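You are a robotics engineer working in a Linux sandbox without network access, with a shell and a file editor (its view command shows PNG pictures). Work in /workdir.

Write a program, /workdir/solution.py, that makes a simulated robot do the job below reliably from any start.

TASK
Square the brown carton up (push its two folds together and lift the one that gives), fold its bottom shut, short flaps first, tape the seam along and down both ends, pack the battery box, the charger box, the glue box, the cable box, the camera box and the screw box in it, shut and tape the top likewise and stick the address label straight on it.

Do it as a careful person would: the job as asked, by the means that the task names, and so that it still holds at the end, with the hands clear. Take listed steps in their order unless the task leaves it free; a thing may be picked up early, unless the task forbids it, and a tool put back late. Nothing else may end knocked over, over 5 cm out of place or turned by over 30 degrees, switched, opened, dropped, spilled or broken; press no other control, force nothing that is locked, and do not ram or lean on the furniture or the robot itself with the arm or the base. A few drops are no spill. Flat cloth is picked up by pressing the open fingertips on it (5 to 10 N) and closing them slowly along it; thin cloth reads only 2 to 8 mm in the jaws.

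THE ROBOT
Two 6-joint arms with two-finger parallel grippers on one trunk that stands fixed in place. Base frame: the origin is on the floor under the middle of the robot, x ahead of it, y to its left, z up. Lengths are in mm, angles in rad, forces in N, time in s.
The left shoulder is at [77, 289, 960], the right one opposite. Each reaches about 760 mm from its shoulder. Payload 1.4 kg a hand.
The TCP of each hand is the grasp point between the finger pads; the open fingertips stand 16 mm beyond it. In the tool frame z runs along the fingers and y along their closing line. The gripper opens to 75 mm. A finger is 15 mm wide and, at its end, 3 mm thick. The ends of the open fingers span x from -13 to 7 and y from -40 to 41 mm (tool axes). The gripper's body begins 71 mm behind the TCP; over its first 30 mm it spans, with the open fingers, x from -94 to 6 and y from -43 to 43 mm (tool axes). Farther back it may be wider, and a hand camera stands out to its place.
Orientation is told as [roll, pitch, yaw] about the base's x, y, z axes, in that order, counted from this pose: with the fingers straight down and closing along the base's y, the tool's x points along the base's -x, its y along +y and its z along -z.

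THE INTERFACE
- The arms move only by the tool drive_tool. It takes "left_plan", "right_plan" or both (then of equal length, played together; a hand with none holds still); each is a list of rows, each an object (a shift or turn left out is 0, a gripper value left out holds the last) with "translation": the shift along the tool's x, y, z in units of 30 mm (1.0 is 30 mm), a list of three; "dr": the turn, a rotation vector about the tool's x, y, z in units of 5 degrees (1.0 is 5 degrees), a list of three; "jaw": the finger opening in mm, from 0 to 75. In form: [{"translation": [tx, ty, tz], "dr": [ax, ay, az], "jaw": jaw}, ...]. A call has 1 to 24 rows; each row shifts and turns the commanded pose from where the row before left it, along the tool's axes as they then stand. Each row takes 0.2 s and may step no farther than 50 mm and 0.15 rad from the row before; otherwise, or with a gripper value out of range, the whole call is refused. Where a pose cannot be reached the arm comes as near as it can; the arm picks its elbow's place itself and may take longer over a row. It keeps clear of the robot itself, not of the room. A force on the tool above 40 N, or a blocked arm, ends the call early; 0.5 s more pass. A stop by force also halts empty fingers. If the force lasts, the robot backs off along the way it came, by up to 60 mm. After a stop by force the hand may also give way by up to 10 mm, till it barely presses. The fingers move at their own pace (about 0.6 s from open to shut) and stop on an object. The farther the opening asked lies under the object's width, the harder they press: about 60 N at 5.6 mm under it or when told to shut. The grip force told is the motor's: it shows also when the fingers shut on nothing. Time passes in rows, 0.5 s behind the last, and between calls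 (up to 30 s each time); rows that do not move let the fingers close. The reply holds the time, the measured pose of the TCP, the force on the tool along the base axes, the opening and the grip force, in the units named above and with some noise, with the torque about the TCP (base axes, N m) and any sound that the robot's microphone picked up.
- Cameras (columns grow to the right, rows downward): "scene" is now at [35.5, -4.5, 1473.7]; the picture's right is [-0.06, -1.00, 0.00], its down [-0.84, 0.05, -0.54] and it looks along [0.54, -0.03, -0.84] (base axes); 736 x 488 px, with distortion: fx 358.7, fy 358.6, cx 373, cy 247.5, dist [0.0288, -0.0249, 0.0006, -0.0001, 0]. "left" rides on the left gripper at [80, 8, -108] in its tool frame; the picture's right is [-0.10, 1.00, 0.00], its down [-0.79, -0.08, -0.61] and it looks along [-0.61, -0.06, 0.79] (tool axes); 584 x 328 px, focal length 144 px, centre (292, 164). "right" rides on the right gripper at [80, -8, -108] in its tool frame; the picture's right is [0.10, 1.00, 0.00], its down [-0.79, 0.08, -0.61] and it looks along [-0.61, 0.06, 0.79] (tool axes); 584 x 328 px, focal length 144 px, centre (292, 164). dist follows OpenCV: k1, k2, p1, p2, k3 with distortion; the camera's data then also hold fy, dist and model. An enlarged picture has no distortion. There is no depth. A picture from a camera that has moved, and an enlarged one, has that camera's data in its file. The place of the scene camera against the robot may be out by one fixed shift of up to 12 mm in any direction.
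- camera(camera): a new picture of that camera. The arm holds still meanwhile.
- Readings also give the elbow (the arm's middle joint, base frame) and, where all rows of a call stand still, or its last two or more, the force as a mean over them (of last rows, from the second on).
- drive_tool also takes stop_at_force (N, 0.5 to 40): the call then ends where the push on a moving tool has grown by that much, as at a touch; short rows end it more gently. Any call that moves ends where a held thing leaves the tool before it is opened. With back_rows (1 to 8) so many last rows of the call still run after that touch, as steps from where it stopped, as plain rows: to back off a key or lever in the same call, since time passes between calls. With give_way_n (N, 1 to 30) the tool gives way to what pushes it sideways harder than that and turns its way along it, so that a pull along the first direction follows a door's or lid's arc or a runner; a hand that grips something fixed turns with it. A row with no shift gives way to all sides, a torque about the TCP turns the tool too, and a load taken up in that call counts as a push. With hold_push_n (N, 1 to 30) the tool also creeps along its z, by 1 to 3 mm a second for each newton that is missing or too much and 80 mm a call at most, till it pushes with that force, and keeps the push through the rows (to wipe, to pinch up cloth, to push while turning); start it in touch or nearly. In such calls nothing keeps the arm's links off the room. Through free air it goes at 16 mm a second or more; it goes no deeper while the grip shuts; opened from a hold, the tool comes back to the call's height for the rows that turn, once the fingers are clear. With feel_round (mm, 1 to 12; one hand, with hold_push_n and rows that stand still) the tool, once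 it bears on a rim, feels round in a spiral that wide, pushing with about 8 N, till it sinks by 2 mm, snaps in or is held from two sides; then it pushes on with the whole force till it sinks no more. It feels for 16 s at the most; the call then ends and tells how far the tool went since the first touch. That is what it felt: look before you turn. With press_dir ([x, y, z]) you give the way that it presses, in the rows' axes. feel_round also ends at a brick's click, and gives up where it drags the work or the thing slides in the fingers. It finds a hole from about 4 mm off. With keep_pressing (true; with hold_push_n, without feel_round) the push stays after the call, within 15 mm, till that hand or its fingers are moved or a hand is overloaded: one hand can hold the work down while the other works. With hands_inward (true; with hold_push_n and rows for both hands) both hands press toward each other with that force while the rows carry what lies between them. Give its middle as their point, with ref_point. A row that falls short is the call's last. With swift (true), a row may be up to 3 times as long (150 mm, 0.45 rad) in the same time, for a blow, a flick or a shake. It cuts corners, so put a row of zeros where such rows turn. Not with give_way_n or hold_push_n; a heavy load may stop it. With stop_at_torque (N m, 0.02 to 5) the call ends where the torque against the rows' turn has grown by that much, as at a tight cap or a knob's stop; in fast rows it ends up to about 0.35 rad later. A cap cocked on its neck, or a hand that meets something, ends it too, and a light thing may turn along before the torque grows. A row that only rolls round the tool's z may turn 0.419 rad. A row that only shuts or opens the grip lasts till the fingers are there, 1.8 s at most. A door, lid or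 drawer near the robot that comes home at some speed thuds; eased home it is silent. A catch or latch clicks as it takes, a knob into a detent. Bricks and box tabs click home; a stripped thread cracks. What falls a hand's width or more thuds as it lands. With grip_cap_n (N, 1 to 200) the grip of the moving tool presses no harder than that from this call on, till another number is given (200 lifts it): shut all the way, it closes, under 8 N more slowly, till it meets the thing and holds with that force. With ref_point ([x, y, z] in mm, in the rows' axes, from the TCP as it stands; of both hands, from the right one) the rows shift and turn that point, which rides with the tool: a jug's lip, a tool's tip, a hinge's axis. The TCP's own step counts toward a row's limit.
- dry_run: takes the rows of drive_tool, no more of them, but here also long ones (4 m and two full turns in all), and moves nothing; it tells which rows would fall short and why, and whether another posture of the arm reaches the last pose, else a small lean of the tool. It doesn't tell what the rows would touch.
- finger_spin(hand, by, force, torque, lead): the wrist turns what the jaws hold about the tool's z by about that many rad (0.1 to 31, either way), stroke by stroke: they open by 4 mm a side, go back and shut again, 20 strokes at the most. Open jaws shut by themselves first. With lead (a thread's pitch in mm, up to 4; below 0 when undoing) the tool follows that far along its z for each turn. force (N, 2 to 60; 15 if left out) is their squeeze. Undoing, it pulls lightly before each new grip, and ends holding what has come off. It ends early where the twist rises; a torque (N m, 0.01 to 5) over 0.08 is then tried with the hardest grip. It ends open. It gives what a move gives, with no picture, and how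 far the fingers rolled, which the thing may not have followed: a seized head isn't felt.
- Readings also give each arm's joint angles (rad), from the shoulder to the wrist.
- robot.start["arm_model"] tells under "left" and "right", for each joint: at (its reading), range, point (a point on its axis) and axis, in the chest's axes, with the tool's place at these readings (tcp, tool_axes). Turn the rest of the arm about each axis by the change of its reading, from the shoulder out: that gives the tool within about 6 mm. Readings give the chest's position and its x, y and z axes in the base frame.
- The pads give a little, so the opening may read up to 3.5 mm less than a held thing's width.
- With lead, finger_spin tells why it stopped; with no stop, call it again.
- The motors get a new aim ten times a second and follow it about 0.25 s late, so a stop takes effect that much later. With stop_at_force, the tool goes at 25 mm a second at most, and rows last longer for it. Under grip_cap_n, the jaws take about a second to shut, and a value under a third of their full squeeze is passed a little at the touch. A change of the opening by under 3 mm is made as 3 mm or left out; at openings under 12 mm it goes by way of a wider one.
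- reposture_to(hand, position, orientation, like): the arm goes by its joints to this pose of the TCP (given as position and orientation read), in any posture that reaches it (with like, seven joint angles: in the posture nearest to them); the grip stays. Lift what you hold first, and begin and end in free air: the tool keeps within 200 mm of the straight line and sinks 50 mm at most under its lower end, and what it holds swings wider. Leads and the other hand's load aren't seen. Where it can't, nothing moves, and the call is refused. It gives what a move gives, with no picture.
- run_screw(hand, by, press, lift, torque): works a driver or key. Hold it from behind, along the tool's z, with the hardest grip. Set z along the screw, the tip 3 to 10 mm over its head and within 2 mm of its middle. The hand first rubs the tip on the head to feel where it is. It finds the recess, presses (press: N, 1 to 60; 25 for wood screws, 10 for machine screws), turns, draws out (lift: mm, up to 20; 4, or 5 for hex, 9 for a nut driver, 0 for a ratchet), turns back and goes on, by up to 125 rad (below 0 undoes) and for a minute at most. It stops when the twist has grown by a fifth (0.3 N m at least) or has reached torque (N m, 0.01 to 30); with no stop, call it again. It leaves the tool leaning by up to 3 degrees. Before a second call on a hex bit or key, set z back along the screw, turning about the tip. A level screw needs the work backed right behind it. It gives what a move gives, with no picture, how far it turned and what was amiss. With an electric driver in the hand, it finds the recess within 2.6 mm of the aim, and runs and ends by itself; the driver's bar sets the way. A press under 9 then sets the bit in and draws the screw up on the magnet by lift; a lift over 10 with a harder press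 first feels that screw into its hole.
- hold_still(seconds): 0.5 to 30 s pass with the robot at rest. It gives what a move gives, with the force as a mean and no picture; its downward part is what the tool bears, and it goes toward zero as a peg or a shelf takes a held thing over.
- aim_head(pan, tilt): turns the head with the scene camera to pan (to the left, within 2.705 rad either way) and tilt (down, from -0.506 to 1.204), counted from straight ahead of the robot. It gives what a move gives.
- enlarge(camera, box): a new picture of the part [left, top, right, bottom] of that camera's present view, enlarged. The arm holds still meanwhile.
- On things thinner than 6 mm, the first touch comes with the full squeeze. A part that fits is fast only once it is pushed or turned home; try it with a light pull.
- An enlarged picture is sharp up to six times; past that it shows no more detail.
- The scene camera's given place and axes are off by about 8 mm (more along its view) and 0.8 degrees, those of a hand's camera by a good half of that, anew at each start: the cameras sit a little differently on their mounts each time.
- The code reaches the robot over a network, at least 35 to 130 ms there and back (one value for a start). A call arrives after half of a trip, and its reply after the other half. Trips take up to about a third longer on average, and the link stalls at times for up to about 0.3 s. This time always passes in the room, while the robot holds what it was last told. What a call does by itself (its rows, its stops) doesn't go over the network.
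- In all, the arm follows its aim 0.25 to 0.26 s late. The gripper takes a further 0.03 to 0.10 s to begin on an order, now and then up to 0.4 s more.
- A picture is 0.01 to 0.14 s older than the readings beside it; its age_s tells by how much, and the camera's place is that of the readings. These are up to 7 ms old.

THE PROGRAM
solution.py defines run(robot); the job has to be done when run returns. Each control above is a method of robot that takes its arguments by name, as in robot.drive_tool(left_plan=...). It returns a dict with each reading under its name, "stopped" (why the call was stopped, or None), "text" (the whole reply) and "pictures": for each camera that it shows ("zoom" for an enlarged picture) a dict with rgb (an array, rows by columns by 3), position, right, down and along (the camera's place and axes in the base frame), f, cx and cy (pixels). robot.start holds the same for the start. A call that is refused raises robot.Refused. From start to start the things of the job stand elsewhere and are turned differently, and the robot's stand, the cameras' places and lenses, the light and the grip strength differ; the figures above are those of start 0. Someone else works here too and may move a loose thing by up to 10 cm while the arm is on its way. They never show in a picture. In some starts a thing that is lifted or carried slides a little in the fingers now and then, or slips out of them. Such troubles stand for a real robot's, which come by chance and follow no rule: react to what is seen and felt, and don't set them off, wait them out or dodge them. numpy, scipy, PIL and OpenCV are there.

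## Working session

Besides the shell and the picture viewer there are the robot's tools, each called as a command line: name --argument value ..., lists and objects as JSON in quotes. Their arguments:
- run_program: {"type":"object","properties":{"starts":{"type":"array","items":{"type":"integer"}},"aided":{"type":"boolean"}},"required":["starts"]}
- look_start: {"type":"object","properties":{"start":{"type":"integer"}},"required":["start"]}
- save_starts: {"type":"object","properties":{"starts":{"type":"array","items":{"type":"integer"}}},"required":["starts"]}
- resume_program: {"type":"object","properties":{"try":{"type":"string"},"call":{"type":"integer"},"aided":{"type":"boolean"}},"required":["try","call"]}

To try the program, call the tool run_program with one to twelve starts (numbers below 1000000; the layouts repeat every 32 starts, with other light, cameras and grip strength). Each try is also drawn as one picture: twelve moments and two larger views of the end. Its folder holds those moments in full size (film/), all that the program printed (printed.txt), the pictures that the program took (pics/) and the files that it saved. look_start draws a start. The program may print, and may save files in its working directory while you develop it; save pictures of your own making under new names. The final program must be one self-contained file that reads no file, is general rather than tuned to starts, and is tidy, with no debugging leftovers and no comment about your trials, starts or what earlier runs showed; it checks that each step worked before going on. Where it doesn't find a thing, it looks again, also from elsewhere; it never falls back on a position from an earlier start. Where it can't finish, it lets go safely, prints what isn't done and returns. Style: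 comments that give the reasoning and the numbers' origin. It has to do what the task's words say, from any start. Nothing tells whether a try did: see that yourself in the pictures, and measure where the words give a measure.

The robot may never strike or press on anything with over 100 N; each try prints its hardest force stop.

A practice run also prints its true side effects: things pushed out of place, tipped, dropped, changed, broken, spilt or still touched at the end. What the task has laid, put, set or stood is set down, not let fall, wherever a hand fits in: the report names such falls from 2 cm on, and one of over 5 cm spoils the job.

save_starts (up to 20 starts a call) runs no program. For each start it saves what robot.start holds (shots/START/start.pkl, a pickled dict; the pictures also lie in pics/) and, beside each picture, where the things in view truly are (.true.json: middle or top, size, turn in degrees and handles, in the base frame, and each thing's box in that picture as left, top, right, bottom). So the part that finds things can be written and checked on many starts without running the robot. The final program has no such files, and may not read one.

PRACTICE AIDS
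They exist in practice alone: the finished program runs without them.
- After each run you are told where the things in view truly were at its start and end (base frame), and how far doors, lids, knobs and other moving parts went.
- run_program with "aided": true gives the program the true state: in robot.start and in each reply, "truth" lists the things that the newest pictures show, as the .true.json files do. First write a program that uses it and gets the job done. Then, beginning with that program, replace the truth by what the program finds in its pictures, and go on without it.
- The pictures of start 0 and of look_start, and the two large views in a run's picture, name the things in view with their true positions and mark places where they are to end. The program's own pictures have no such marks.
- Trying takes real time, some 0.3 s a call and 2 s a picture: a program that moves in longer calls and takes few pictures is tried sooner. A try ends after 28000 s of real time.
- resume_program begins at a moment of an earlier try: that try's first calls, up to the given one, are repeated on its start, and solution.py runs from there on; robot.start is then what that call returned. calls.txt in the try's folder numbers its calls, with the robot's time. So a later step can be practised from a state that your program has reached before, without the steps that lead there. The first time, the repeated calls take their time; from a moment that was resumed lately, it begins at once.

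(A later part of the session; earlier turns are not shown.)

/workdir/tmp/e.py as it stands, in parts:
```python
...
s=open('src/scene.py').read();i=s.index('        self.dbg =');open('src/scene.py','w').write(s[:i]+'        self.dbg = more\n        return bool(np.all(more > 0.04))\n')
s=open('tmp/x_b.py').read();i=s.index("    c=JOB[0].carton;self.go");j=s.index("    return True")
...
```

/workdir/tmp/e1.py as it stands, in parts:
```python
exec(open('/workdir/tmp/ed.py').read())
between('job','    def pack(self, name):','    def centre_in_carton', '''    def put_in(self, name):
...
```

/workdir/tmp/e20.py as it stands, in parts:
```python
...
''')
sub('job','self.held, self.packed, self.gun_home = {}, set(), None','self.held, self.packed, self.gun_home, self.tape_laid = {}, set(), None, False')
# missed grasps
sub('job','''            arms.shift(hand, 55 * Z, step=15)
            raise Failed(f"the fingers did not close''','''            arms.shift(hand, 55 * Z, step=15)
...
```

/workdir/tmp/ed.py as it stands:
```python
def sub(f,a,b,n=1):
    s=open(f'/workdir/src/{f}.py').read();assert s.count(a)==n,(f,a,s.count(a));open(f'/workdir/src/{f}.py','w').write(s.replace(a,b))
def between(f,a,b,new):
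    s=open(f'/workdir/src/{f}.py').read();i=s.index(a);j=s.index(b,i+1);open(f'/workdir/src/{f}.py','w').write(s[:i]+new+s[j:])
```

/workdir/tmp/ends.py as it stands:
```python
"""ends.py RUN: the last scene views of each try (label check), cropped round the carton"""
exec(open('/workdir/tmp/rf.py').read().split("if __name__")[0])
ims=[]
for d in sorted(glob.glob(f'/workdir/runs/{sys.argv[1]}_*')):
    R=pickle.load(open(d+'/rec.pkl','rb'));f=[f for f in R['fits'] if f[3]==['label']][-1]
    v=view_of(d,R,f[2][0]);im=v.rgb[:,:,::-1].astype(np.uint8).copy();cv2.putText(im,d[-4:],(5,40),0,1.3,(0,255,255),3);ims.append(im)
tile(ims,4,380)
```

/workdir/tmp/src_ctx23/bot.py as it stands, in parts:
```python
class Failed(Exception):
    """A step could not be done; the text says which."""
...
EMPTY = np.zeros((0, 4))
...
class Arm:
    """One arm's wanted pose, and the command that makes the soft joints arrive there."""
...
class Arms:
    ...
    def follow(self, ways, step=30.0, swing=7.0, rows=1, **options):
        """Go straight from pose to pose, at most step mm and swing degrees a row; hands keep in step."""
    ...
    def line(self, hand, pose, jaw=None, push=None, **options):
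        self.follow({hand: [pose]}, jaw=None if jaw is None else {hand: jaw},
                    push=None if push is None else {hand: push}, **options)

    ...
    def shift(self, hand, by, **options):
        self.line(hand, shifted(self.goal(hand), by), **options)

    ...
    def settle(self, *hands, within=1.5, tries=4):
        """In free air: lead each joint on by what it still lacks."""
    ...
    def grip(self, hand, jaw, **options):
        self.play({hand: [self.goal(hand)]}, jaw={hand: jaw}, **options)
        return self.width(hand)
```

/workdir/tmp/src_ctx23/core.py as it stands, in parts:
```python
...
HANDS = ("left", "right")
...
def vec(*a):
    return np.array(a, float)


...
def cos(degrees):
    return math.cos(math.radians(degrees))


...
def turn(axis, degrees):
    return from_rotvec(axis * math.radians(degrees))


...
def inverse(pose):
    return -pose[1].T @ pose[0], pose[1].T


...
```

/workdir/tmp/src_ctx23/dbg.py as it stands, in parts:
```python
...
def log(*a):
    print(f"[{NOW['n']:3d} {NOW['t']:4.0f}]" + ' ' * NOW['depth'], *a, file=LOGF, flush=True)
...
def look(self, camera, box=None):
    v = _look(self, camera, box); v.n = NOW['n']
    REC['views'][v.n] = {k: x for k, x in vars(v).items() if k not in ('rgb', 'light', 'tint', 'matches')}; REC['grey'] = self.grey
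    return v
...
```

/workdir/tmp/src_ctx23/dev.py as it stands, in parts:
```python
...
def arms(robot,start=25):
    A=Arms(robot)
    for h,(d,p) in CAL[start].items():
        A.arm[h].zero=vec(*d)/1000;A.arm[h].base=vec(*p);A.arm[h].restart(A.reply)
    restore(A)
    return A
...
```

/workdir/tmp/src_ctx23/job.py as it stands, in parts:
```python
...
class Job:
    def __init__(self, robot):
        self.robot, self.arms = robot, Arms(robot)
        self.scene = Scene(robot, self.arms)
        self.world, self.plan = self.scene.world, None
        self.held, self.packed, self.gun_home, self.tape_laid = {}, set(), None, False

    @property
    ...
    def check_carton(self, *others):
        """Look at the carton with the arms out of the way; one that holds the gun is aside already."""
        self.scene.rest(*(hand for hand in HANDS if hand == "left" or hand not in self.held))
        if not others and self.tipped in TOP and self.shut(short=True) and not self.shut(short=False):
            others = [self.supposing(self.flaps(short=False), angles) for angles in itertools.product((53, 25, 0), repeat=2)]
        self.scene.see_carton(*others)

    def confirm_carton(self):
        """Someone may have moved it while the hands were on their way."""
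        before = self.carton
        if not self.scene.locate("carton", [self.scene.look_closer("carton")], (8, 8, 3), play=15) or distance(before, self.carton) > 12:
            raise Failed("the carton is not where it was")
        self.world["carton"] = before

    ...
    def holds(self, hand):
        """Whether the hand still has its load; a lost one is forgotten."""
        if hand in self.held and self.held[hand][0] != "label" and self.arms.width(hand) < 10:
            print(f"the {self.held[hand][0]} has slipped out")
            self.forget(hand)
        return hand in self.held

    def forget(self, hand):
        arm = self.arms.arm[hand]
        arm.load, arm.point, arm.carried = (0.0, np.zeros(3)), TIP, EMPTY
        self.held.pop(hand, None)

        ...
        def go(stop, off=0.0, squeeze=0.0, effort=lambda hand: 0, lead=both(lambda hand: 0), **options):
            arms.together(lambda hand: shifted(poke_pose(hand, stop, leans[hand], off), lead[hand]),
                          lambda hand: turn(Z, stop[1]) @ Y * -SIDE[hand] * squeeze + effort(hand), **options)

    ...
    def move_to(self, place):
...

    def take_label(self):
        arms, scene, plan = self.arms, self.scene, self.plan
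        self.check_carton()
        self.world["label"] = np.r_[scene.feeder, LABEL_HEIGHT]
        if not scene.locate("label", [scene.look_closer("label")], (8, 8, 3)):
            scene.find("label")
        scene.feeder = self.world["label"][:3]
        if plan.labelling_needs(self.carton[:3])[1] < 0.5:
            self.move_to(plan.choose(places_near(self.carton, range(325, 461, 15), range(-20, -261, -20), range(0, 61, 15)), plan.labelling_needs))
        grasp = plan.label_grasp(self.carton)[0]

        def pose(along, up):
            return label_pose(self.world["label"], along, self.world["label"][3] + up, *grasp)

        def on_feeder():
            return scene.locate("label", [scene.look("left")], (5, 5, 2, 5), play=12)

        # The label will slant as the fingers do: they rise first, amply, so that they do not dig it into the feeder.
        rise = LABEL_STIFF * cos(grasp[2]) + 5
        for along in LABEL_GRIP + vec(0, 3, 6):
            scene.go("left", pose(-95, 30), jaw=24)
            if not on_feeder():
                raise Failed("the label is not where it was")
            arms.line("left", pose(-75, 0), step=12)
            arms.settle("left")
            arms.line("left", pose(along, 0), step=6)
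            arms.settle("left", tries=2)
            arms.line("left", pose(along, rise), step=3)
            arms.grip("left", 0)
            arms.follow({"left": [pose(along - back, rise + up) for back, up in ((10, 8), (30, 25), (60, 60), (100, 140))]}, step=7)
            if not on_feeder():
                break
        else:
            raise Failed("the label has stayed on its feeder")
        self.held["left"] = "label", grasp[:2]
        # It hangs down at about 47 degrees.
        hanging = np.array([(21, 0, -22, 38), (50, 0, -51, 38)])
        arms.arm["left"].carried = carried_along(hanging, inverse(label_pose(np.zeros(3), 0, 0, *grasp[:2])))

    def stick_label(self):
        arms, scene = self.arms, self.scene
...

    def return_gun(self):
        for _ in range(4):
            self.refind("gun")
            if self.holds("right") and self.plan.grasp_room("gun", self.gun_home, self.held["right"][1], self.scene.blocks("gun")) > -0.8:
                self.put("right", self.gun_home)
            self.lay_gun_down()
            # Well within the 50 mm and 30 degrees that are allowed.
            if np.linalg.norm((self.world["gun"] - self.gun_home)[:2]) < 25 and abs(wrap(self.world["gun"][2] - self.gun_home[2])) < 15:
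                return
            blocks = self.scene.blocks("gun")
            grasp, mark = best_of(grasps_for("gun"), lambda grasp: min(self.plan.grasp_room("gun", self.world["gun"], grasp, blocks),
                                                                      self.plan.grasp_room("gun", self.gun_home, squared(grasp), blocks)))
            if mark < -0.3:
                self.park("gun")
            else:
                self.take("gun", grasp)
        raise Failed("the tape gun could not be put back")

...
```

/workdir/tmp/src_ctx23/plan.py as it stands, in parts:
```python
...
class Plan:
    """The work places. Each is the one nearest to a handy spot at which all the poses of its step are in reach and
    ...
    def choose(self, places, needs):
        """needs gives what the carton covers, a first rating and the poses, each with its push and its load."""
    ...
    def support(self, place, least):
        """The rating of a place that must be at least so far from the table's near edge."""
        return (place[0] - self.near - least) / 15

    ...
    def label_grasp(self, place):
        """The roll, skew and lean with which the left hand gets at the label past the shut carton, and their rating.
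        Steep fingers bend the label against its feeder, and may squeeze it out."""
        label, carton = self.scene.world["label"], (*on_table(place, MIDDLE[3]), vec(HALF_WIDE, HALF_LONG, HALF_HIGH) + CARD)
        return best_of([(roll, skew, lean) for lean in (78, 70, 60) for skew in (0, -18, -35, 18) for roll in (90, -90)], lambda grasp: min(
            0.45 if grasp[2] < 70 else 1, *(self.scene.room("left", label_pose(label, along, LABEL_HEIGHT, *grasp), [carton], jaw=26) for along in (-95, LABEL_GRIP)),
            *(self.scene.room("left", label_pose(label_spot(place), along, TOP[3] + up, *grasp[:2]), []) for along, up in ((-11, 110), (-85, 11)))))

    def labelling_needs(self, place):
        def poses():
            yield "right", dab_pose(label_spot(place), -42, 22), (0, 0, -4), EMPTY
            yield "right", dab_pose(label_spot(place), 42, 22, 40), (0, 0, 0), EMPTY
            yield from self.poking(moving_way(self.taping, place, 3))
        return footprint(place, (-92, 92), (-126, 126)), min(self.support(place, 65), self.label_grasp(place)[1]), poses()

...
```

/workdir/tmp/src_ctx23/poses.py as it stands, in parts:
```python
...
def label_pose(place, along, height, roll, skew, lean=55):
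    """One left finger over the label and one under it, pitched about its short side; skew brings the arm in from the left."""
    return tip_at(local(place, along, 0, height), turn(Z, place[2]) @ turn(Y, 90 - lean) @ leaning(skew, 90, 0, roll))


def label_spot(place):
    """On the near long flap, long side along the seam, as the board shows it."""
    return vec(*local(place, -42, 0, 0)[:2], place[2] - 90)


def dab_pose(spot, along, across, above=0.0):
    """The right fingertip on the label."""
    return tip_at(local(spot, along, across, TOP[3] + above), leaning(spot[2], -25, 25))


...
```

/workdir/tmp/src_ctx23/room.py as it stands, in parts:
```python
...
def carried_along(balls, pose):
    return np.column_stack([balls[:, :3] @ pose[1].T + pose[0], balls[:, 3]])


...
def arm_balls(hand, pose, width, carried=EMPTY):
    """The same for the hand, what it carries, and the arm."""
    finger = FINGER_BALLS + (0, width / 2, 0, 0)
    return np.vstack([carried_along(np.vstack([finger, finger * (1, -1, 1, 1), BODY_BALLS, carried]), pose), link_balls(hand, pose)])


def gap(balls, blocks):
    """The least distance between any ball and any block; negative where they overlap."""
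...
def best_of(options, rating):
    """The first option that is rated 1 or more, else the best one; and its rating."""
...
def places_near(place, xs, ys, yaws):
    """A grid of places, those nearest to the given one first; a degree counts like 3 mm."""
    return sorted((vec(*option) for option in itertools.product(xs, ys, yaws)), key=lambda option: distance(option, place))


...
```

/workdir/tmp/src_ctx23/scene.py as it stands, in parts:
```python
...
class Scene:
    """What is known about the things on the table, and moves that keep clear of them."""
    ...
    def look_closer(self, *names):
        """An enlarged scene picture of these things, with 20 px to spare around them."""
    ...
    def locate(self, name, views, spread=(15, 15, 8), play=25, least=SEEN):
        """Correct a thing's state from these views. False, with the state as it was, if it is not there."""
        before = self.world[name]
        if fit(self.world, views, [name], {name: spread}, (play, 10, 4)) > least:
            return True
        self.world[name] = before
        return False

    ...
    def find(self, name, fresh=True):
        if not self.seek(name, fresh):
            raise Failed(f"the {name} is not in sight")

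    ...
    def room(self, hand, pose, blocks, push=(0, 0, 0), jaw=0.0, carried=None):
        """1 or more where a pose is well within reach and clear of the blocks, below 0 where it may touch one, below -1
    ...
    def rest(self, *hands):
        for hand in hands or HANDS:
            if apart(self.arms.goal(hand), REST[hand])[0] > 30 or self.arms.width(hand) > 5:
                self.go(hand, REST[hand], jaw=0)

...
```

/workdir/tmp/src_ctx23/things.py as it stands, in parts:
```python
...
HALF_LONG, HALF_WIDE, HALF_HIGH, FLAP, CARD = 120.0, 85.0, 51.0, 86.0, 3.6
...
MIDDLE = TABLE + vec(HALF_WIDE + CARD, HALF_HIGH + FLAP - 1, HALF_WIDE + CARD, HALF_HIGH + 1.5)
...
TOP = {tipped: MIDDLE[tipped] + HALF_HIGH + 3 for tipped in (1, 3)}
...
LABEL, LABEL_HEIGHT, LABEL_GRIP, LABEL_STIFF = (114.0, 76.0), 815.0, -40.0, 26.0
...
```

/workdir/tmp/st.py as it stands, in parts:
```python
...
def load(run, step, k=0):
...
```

View /workdir/tmp/t.png

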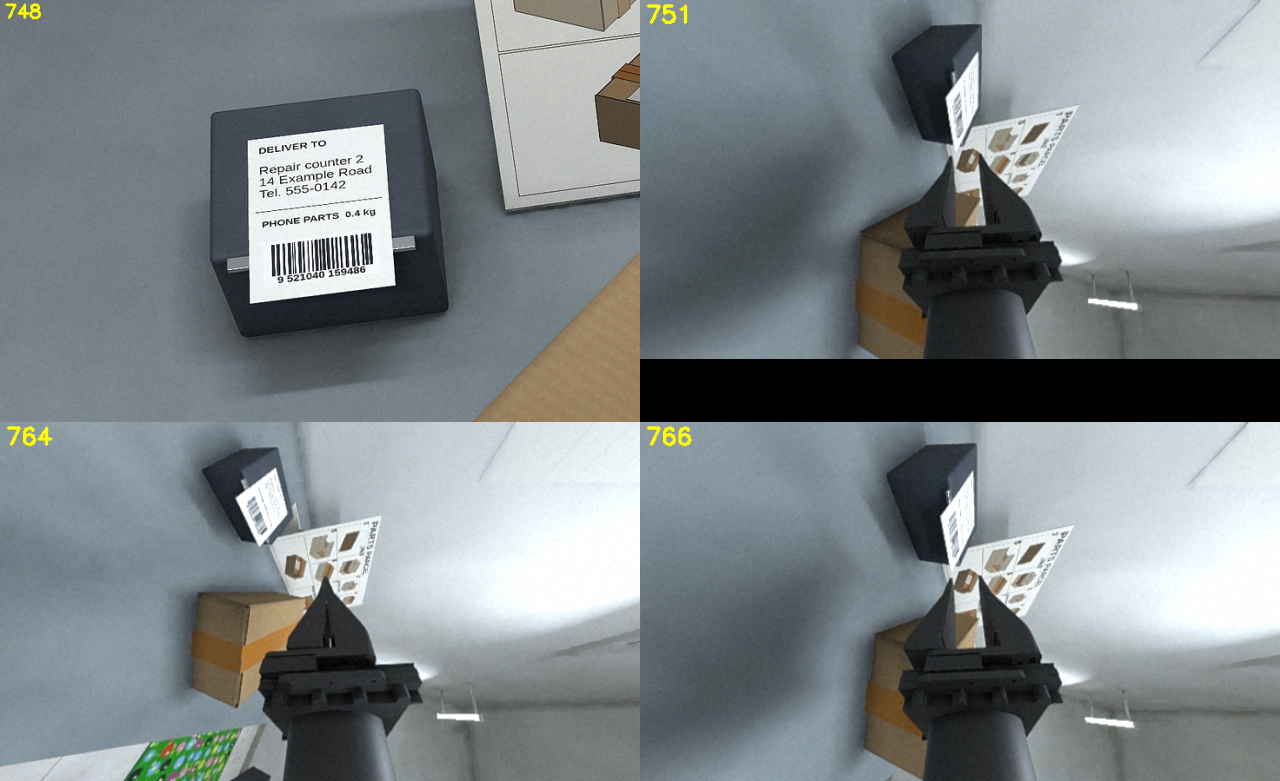

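```bash
cd /workdir && cat > tmp/labgap.py <<'E'
exec(open('/workdir/tmp/v2.py').read())
import pickle,glob,re,sys
np.set_printoptions(precision=0,suppress=True,linewidth=200)
class A: pass
rows=[]
for d in sorted(glob.glob('/workdir/runs/13[1268]*')+glob.glob('/workdir/runs/1[4-9]*')):
    try: rec=pickle.load(open(d+'/rec.pkl','rb'))
    except: continue
    st=[s for s in rec['states'] if s[1]=='stick the label on']
    if not st: continue
    world,arm,on_table,feeder,grey,held,packed,home,plan=pickle.loads(st[0][2])
    L=open(d+'/log.txt').read().split('===== stick')[1].split('\n')
    k=[i for i,x in enumerate(L) if 'FIT label' in x]
    if len(k)<2: continue
    c=[x for x in L[:k[1]] if 'FIT carton' in x]
    g=lambda x,i=2: np.array(re.findall(r'\[([^\]]*)\]',x)[i].split(),float)
    if c: world['carton']=g(c[-1])
    world['label']=g(L[k[0]])
    sc=Scene.__new__(Scene); sc.world=world; sc.arms=A(); sc.arms.arm={}
    for h in HANDS:
        a=Arm.__new__(Arm); vars(a).update(arm[h]); sc.arms.arm[h]=a
    p=Plan.__new__(Plan); vars(p).update(plan,scene=sc)
    grasp,mark=p.label_grasp(world['carton'][:3])
    carton=(*on_table_f(world['carton'],MIDDLE[3]),vec(HALF_WIDE,HALF_LONG,HALF_HIGH)+CARD) if 0 else None
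    pl=world['carton']; carton=(vec(pl[0],pl[1],MIDDLE[3]),turn(Z,pl[2]),vec(HALF_WIDE,HALF_LONG,HALF_HIGH)+CARD)
    gaps=[gap(arm_balls('left',label_pose(world['label'],al,815+up,*grasp),26),[carton]) for al,up in ((-95,30),(-95,0),(-75,0),(-40,0))]
    lag=re.findall(r'lag\[([^\]]*)\]',L[k[1]+1])[0]
    print(d[-8:],grasp,round(mark,2),np.array(gaps),lag,'| n',sum('> carry' in x for x in L[:k[1]]))
E
sed -i 's/world,arm,on_table,feeder/world,arm,ont,feeder/' tmp/labgap.py; python3 -W ignore tmp/labgap.py | sort -t'[' -k2 -n | awk '{print}' | cut -c1-90 | head -60
```

```text
tart1085 (90, -35, 70) 0.59 [ 9.  7.  4. 14.] -1 -3  3 | n 0
tart1117 (90, -35, 70) 1 [18. 17.  8. 25.]  0 -1 -8 | n 1
tart1119 (90, -18, 70) 0.59 [18.  7. -2. 15.]  -9  11 -27 | n 0
tart1124 (90, -35, 70) 1 [21. 13. 26. 49.] -1 -2 -3 | n 1
tart1121 (-90, 0, 78) 1 [23. 15. 31. 59.]  2 -1 -3 | n 0
tart1092 (90, -35, 70) 1 [24. 16. 29. 52.]  2  0 -4 | n 1
tart1101 (90, -35, 70) 1 [24. 16. 29. 52.] -2 -1  1 | n 1
tart1106 (90, -35, 70) 1 [25. 24. 17. 24.] -1  0 -3 | n 1
tart1109 (90, -18, 70) 1 [25. 17.  5. 16.] 1 0 3 | n 1
tart1087 (90, -18, 70) 1 [26. 17.  6. 18.]  0  1 -4 | n 0
tart1089 (-90, 0, 78) 1 [26. 19. 35. 63.] -1  1  1 | n 0
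tart1093 (90, -35, 70) 1 [26. 18. 31. 54.]  3 -1  1 | n 1
tart1098 (-90, -35, 70) 0.77 [26. 26. 23.  9.] -1 -3  1 | n 1
tart1088 (90, -35, 70) 1 [27. 15. 25. 51.] 0 1 0 | n 1
tart1108 (90, -35, 70) 1 [27. 20. 32. 54.] -3 -1  0 | n 1
tart1111 (90, -35, 70) 1 [27. 20. 33. 59.]  0 -2  1 | n 0
tart1097 (90, 0, 70) 1 [28. 13. 13. 24.]  0  1 -2 | n 1
tart1120 (90, -35, 70) 1 [28. 15. 27. 54.] -1  0  0 | n 1
tart1112 (90, -18, 78) 1 [33. 27. 31. 42.]  0 -2 -1 | n 0
tart1123 (-90, -18, 78) 1 [33. 24. 17. 25.] 1 0 1 | n 0
tart1104 (90, 0, 78) 1 [35. 16. 31. 55.] 1 1 2 | n 0
tart1114 (90, -18, 70) 1 [35. 30. 17. 18.] 0 2 1 | n 0
tart1125 (-90, -35, 70) 0.96 [35. 12.  3. 17.]  1 -1  1 | n 1
tart1096 (90, -18, 78) 1 [36. 29. 43. 54.] 3 3 1 | n 0
tart1082 (90, -18, 70) 1 [38. 35. 22. 18.]  0 -1 -4 | n 0
tart1081 (90, -18, 70) 1 [41. 31. 42. 62.] -4  1  1 | n 0
tart1129 (90, 0, 70) 0.58 [41. 30. 17.  7.] -3  3  0 | n 0
tart1113 (90, -18, 70) 1 [43. 35. 42. 65.]  0 -2 -2 | n 0
tart1086 (90, 0, 70) 0.99 [44. 35. 21. 12.]  0  3 -1 | n 0
tart1091 (-90, -18, 78) 1 [46. 40. 29. 26.] 0 2 0 | n 0
tart1118 (90, 0, 70) 1 [47. 38. 24. 15.] 4 1 0 | n 0
tart1128 (90, -18, 78) 1 [47. 41. 53. 67.]  3  2 -1 | n 0
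tart1116 (90, -18, 70) 1 [48. 36. 38. 53.] 0 2 0 | n 0
tart1127 (90, 0, 78) 1 [48. 38. 41. 57.]  2  2 -2 | n 0
tart1094 (90, 0, 70) 1 [52. 42. 52. 54.]  1  1 -2 | n 0
tart1107 (90, 0, 78) 1 [53. 46. 45. 52.] -1  0 -2 | n 0
tart1083 (90, -18, 70) 1 [55. 46. 35. 35.] -1  0 -1 | n 0
tart1126 (90, 0, 70) 1 [55. 44. 52. 56.]  1  0 -1 | n 0
tart1115 (90, -18, 70) 1 [56. 48. 37. 34.] -1  1  0 | n 0
tart1095 (90, 0, 78) 1 [61. 52. 56. 71.] -2 -2 -2 | n 0
tart1084 (-90, -35, 78) 1 [93. 90. 82. 78.] 2 1 2 | n 0
tart1105 (90, 0, 78) 1 [102. 100. 104. 109.]  2 -1 -2 | n 0
tart1099 (-90, -18, 78) 1 [107. 103.  98.  98.] -2  0  0 | n 0
tart1122 (90, 0, 78) 1 [119. 115. 119. 124.]  0  0 -1 | n 0
tart1090 (90, 0, 78) 1 [124. 120. 122. 129.] -2 -4  0 | n 0
tart1110 (-90, -35, 78) 1 [137. 134. 130. 129.]  3  2 -1 | n 0
```

```bash
cd /workdir && cat > tmp/e2.py <<'E'
exec(open('/workdir/tmp/ed.py').read())
between('job','    def take_label(self):','    def return_gun', '''    def take_label(self):
        arms, scene, plan = self.arms, self.scene, self.plan
        scene.feeder = self.world["label"][:3]
        if plan.labelling_needs(self.carton[:3])[1] < 0.5:
            self.move_to(plan.choose(places_near(self.carton, range(325, 461, 15), range(-20, -261, -20), range(0, 61, 15)), plan.labelling_needs))
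        grasp = plan.label_grasp(self.carton)[0]

        def pose(along, up):
            return label_pose(self.world["label"], along, self.world["label"][3] + up, *grasp)

        def on_feeder():
            return scene.locate("label", [scene.look("left")], (5, 5, 2, 5), play=12)

        # The label will slant as the fingers do: they rise first, amply, so that they do not dig it into the feeder.
        rise = LABEL_STIFF * cos(grasp[2]) + 5
        for along in LABEL_GRIP + vec(0, 3, 6):
            scene.go("left", pose(-95, 30), jaw=24)
            if not on_feeder():
                raise Failed("the label is not where it was")
            arms.line("left", pose(-75, 0), step=12)
            arms.settle("left")
            if np.linalg.norm(arms.lag("left")) > 8:
                raise Failed("the hand is caught on its way to the label")
            arms.line("left", pose(along, 0), step=6)
            arms.settle("left", tries=2)
            arms.line("left", pose(along, rise), step=3)
            # The jaws cannot tell so thin a thing: it counts as held unless it is seen on the feeder afterwards.
            self.held["left"] = "label", grasp[:2]
            arms.grip("left", 0)
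            arms.follow({"left": [pose(along - back, rise + up) for back, up in ((10, 8), (30, 25), (60, 60), (100, 140))]}, step=7)
            if not on_feeder():
                return
            self.forget("left")
        raise Failed("the label has stayed on its feeder")

    def dab(self, spot, along, across, then=lambda: None):
        """The right fingertip presses on the label with 4 N."""
        self.arms.line("right", dab_pose(spot, along, across, 12), step=15)
        self.arms.line("right", dab_pose(spot, along, across), push=-4 * Z, step=4)
        then()
        self.arms.line("right", dab_pose(spot, along, across, 12), push=0 * Z, step=6)

    def lay_label(self):
        arms, scene, top = self.arms, self.scene, TOP[3]
        self.world["label"] = np.r_[scene.feeder, LABEL_HEIGHT]
        if scene.locate("label", [scene.look_closer("label")], (8, 8, 3)):
            self.forget("left")
        elif not self.holds("left"):
            scene.find("label")
        if not self.holds("left"):
            self.take_label()
            self.confirm_carton()
        spot, grasp = label_spot(self.carton), self.held["left"][1]
        # It hangs down at about 47 degrees.
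        hanging = np.array([(21, 0, -22, 38), (50, 0, -51, 38)])
        arms.arm["left"].carried = carried_along(hanging, inverse(label_pose(np.zeros(3), 0, 0, *grasp)))
        scene.go("left", label_pose(spot, -11, top + 110, *grasp))
        arms.line("left", label_pose(spot, -11, top + 88, *grasp))
        arms.settle("left")
        # Its far end touches first, and the hand swings down about that.
        arms.follow({"left": [label_pose(spot, along, top + up, *grasp) for along, up in ((-11, 70), (-21, 55), (-31, 35), (-39, 18), (-42, 10))]}, step=6)
        arms.arm["left"].carried = EMPTY

        def slip_off():
            arms.grip("left", 14)
            self.forget("left")
            self.label_laid = True
            arms.line("left", label_pose(spot, -85, top + 11, *grasp), step=5)

        scene.go("right", dab_pose(spot, 42, 0, 40), jaw=0)
        self.dab(spot, 42, 0, slip_off)
        arms.line("left", label_pose(spot, -130, top + 50, *grasp))
        scene.rest("left")

    def stick_label(self):
        arms, scene = self.arms, self.scene
        self.check_carton()
        if not self.label_laid:
            self.lay_label()
        spot = label_spot(self.carton)
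        scene.go("right", dab_pose(spot, 0, 0, 40), jaw=0)
        for along, across in ((0, 0), (-42, 22), (-42, -22), (42, -22), (42, 22)):
            self.dab(spot, along, across)
        arms.shift("right", 40 * Z)
        self.check_carton()
        self.world["label"] = np.r_[spot, TOP[3]]
        if not scene.locate("label", [scene.look_closer("carton")]):
            raise Failed("the label is not on the carton")

''')
sub('job','''        self.held, self.packed, self.gun_home, self.tape_laid = {}, set(), None, False
''','''        self.held, self.packed, self.gun_home = {}, set(), None
        self.tape_laid = self.label_laid = False
''')
between('plan','''        label, carton = self.scene.world["label"], (*on_table(place''','    def labelling_needs','''        # 8 mm more are allowed for the corners of the gripper's body, which stand out of its balls.
        carton = *on_table(place, MIDDLE[3]), vec(HALF_WIDE, HALF_LONG, HALF_HIGH) + CARD + 8
        scene, label = self.scene, self.scene.world["label"]

        def rating(grasp):
            mark = min(scene.room("left", label_pose(label_spot(place), along, TOP[3] + up, *grasp[:2]), []) for along, up in ((-11, 110), (-85, 11)))
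            return min(mark, 0.45 if grasp[2] < 70 else 1, *(scene.room("left", label_pose(label, along, LABEL_HEIGHT, *grasp), [carton], jaw=26)
                                                             for along in np.linspace(-85, LABEL_GRIP, 4)))

        return best_of([(roll, skew, lean) for lean in (78, 70, 60) for skew in (0, -18, -35, 18) for roll in (90, -90)], rating)

''')
E
python3 tmp/e2.py && cat > tmp/labgap2.py <<'E'
src=open('/workdir/tmp/labgap.py').read()
src=src[:src.index("    grasp,mark=p.label_grasp")].replace("c=[x for x in L[:k[1]] if","c=[x for x in L[:k[0]] if")+'''
    sc.on_table=ont; sc.feeder=world['label'][:3]
    import time; t0=time.process_time(); m0=p.labelling_needs(world['carton'][:3])[1]; pl=world['carton'][:3]
    if m0<0.5:
        try: pl=p.choose(places_near(world['carton'], range(325, 461, 15), range(-20, -261, -20), range(0, 61, 15)), p.labelling_needs)
        except Failed as e: print(d,e); continue
    grasp,mark=p.label_grasp(pl); carton=(vec(pl[0],pl[1],MIDDLE[3]),turn(Z,pl[2]),vec(HALF_WIDE,HALF_LONG,HALF_HIGH)+CARD)
    gaps=[gap(arm_balls('left',label_pose(world['label'],al,815+up,*grasp),26),[carton]) for al,up in ((-95,30),(-85,15),(-75,0),(-60,0),(-50,0),(-40,0))]
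    if m0<0.5 or min(gaps)<20: print(d[-4:],round(m0,1),pl-world['carton'][:3],grasp,round(mark,2),round(min(gaps)),'sup',round(p.support(pl,65),1),'cpu',round(time.process_time()-t0))
'''
exec(src)
E
python3 -W ignore tmp/labgap2.py; grep -n "def choose" -A22 src/plan.py | cut -d- -f2- | cut -c1-180
```

```text
1085 0.5 [ 27. -10.   1.] (-90, -35, 70) 1 24 sup 13.7 cpu 1
1086 0.5 [ -7. -14.   1.] (90, 0, 70) 1 25 sup 11.7 cpu 0
1088 0.5 [ -8. -33.   0.] (90, -35, 70) 1 29 sup 5.3 cpu 1
1092 0.5 [-50. -62.  -3.] (90, -35, 70) 1 25 sup 3.9 cpu 7
1093 0.5 [-48. -73.   0.] (90, -35, 78) 1 23 sup 4.9 cpu 11
1097 0.5 [  4. -35.   1.] (90, 0, 70) 1 29 sup 10.7 cpu 1
1098 0.5 [-66. -64.  -2.] (90, -35, 70) 1 26 sup 5.3 cpu 9
1101 0.5 [-23. -74.  -0.] (90, -35, 70) 1 25 sup 5.5 cpu 10
1106 0.5 [ 17. -20.  -1.] (-90, -35, 70) 1 25 sup 12.1 cpu 1
1108 -1.0 [ -64. -102.    0.] (90, -35, 70) 1 33 sup 4.3 cpu 18
1109 0.5 [ -1. -56.   3.] (90, -35, 70) 1 38 sup 9.3 cpu 4
1117 0.5 [ 33. -18.   2.] (-90, -35, 70) 1 27 sup 13.9 cpu 1
1118 0.5 [  7. -12.   1.] (90, 0, 70) 1 27 sup 12.9 cpu 0
1120 0.5 [-27. -17.   2.] (90, -35, 70) 1 33 sup 3.3 cpu 1
1124 0.5 [-56. -57.  -3.] (90, -35, 78) 1 22 sup 3.7 cpu 6
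1125 0.5 [-54. -55.   2.] (90, -35, 70) 1 28 sup 3.9 cpu 9
1129 0.5 [  2. -23.   3.] (90, 0, 70) 1 28 sup 12.3 cpu 0
29:    def choose(self, places, needs):
        """needs gives what the carton covers, a first rating and the poses, each with its push and its load."""
        best = -math.inf

        def rating(place):
            nonlocal best
            covered, mark, poses = needs(place)
            mark = min(mark, gap(covered, self.fixtures) / 12)
            for hand, pose, push, carried in poses if mark > best else ():
                mark = min(mark, self.scene.room(hand, pose, self.fixtures, push, carried=carried))
                if mark <= best:
                    break
            best = max(best, mark)
            return mark

        place, _ = best_of(places, rating)
        covered, _, poses = needs(place)
        self.keep_out = np.vstack([self.keep_out, covered, *(arm_balls(hand, pose, 0, carried) for hand, pose, _, carried in poses)])
        self.keep_out = self.keep_out[self.keep_out[:, 2] - self.keep_out[:, 3] < TABLE + 75]
        return place

    def support(self, place, least):
        """The rating of a place that must be at least so far from the table's near edge."""
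```

```bash
cd /workdir && ls src && wc -l src/*.py && cat mk.sh && python3 -W ignore tmp/ends.py 138 | tail -15
```

```text
bot.py
core.py
dbg.py
dev.py
find.py
job.py
plan.py
poses.py
room.py
scene.py
see.py
things.py
   245 src/bot.py
   152 src/core.py
   110 src/dbg.py
   119 src/dev.py
    90 src/find.py
   943 src/job.py
   267 src/plan.py
   221 src/poses.py
    97 src/room.py
   321 src/scene.py
   216 src/see.py
   110 src/things.py
  2891 total
#!/bin/bash
# mk.sh [extra files]: build solution.py from src (+ dev extras)
cd /workdir; ./build.sh src/core.py src/bot.py src/things.py src/see.py src/find.py src/room.py src/poses.py src/scene.py src/plan.py src/job.py "$@"
```

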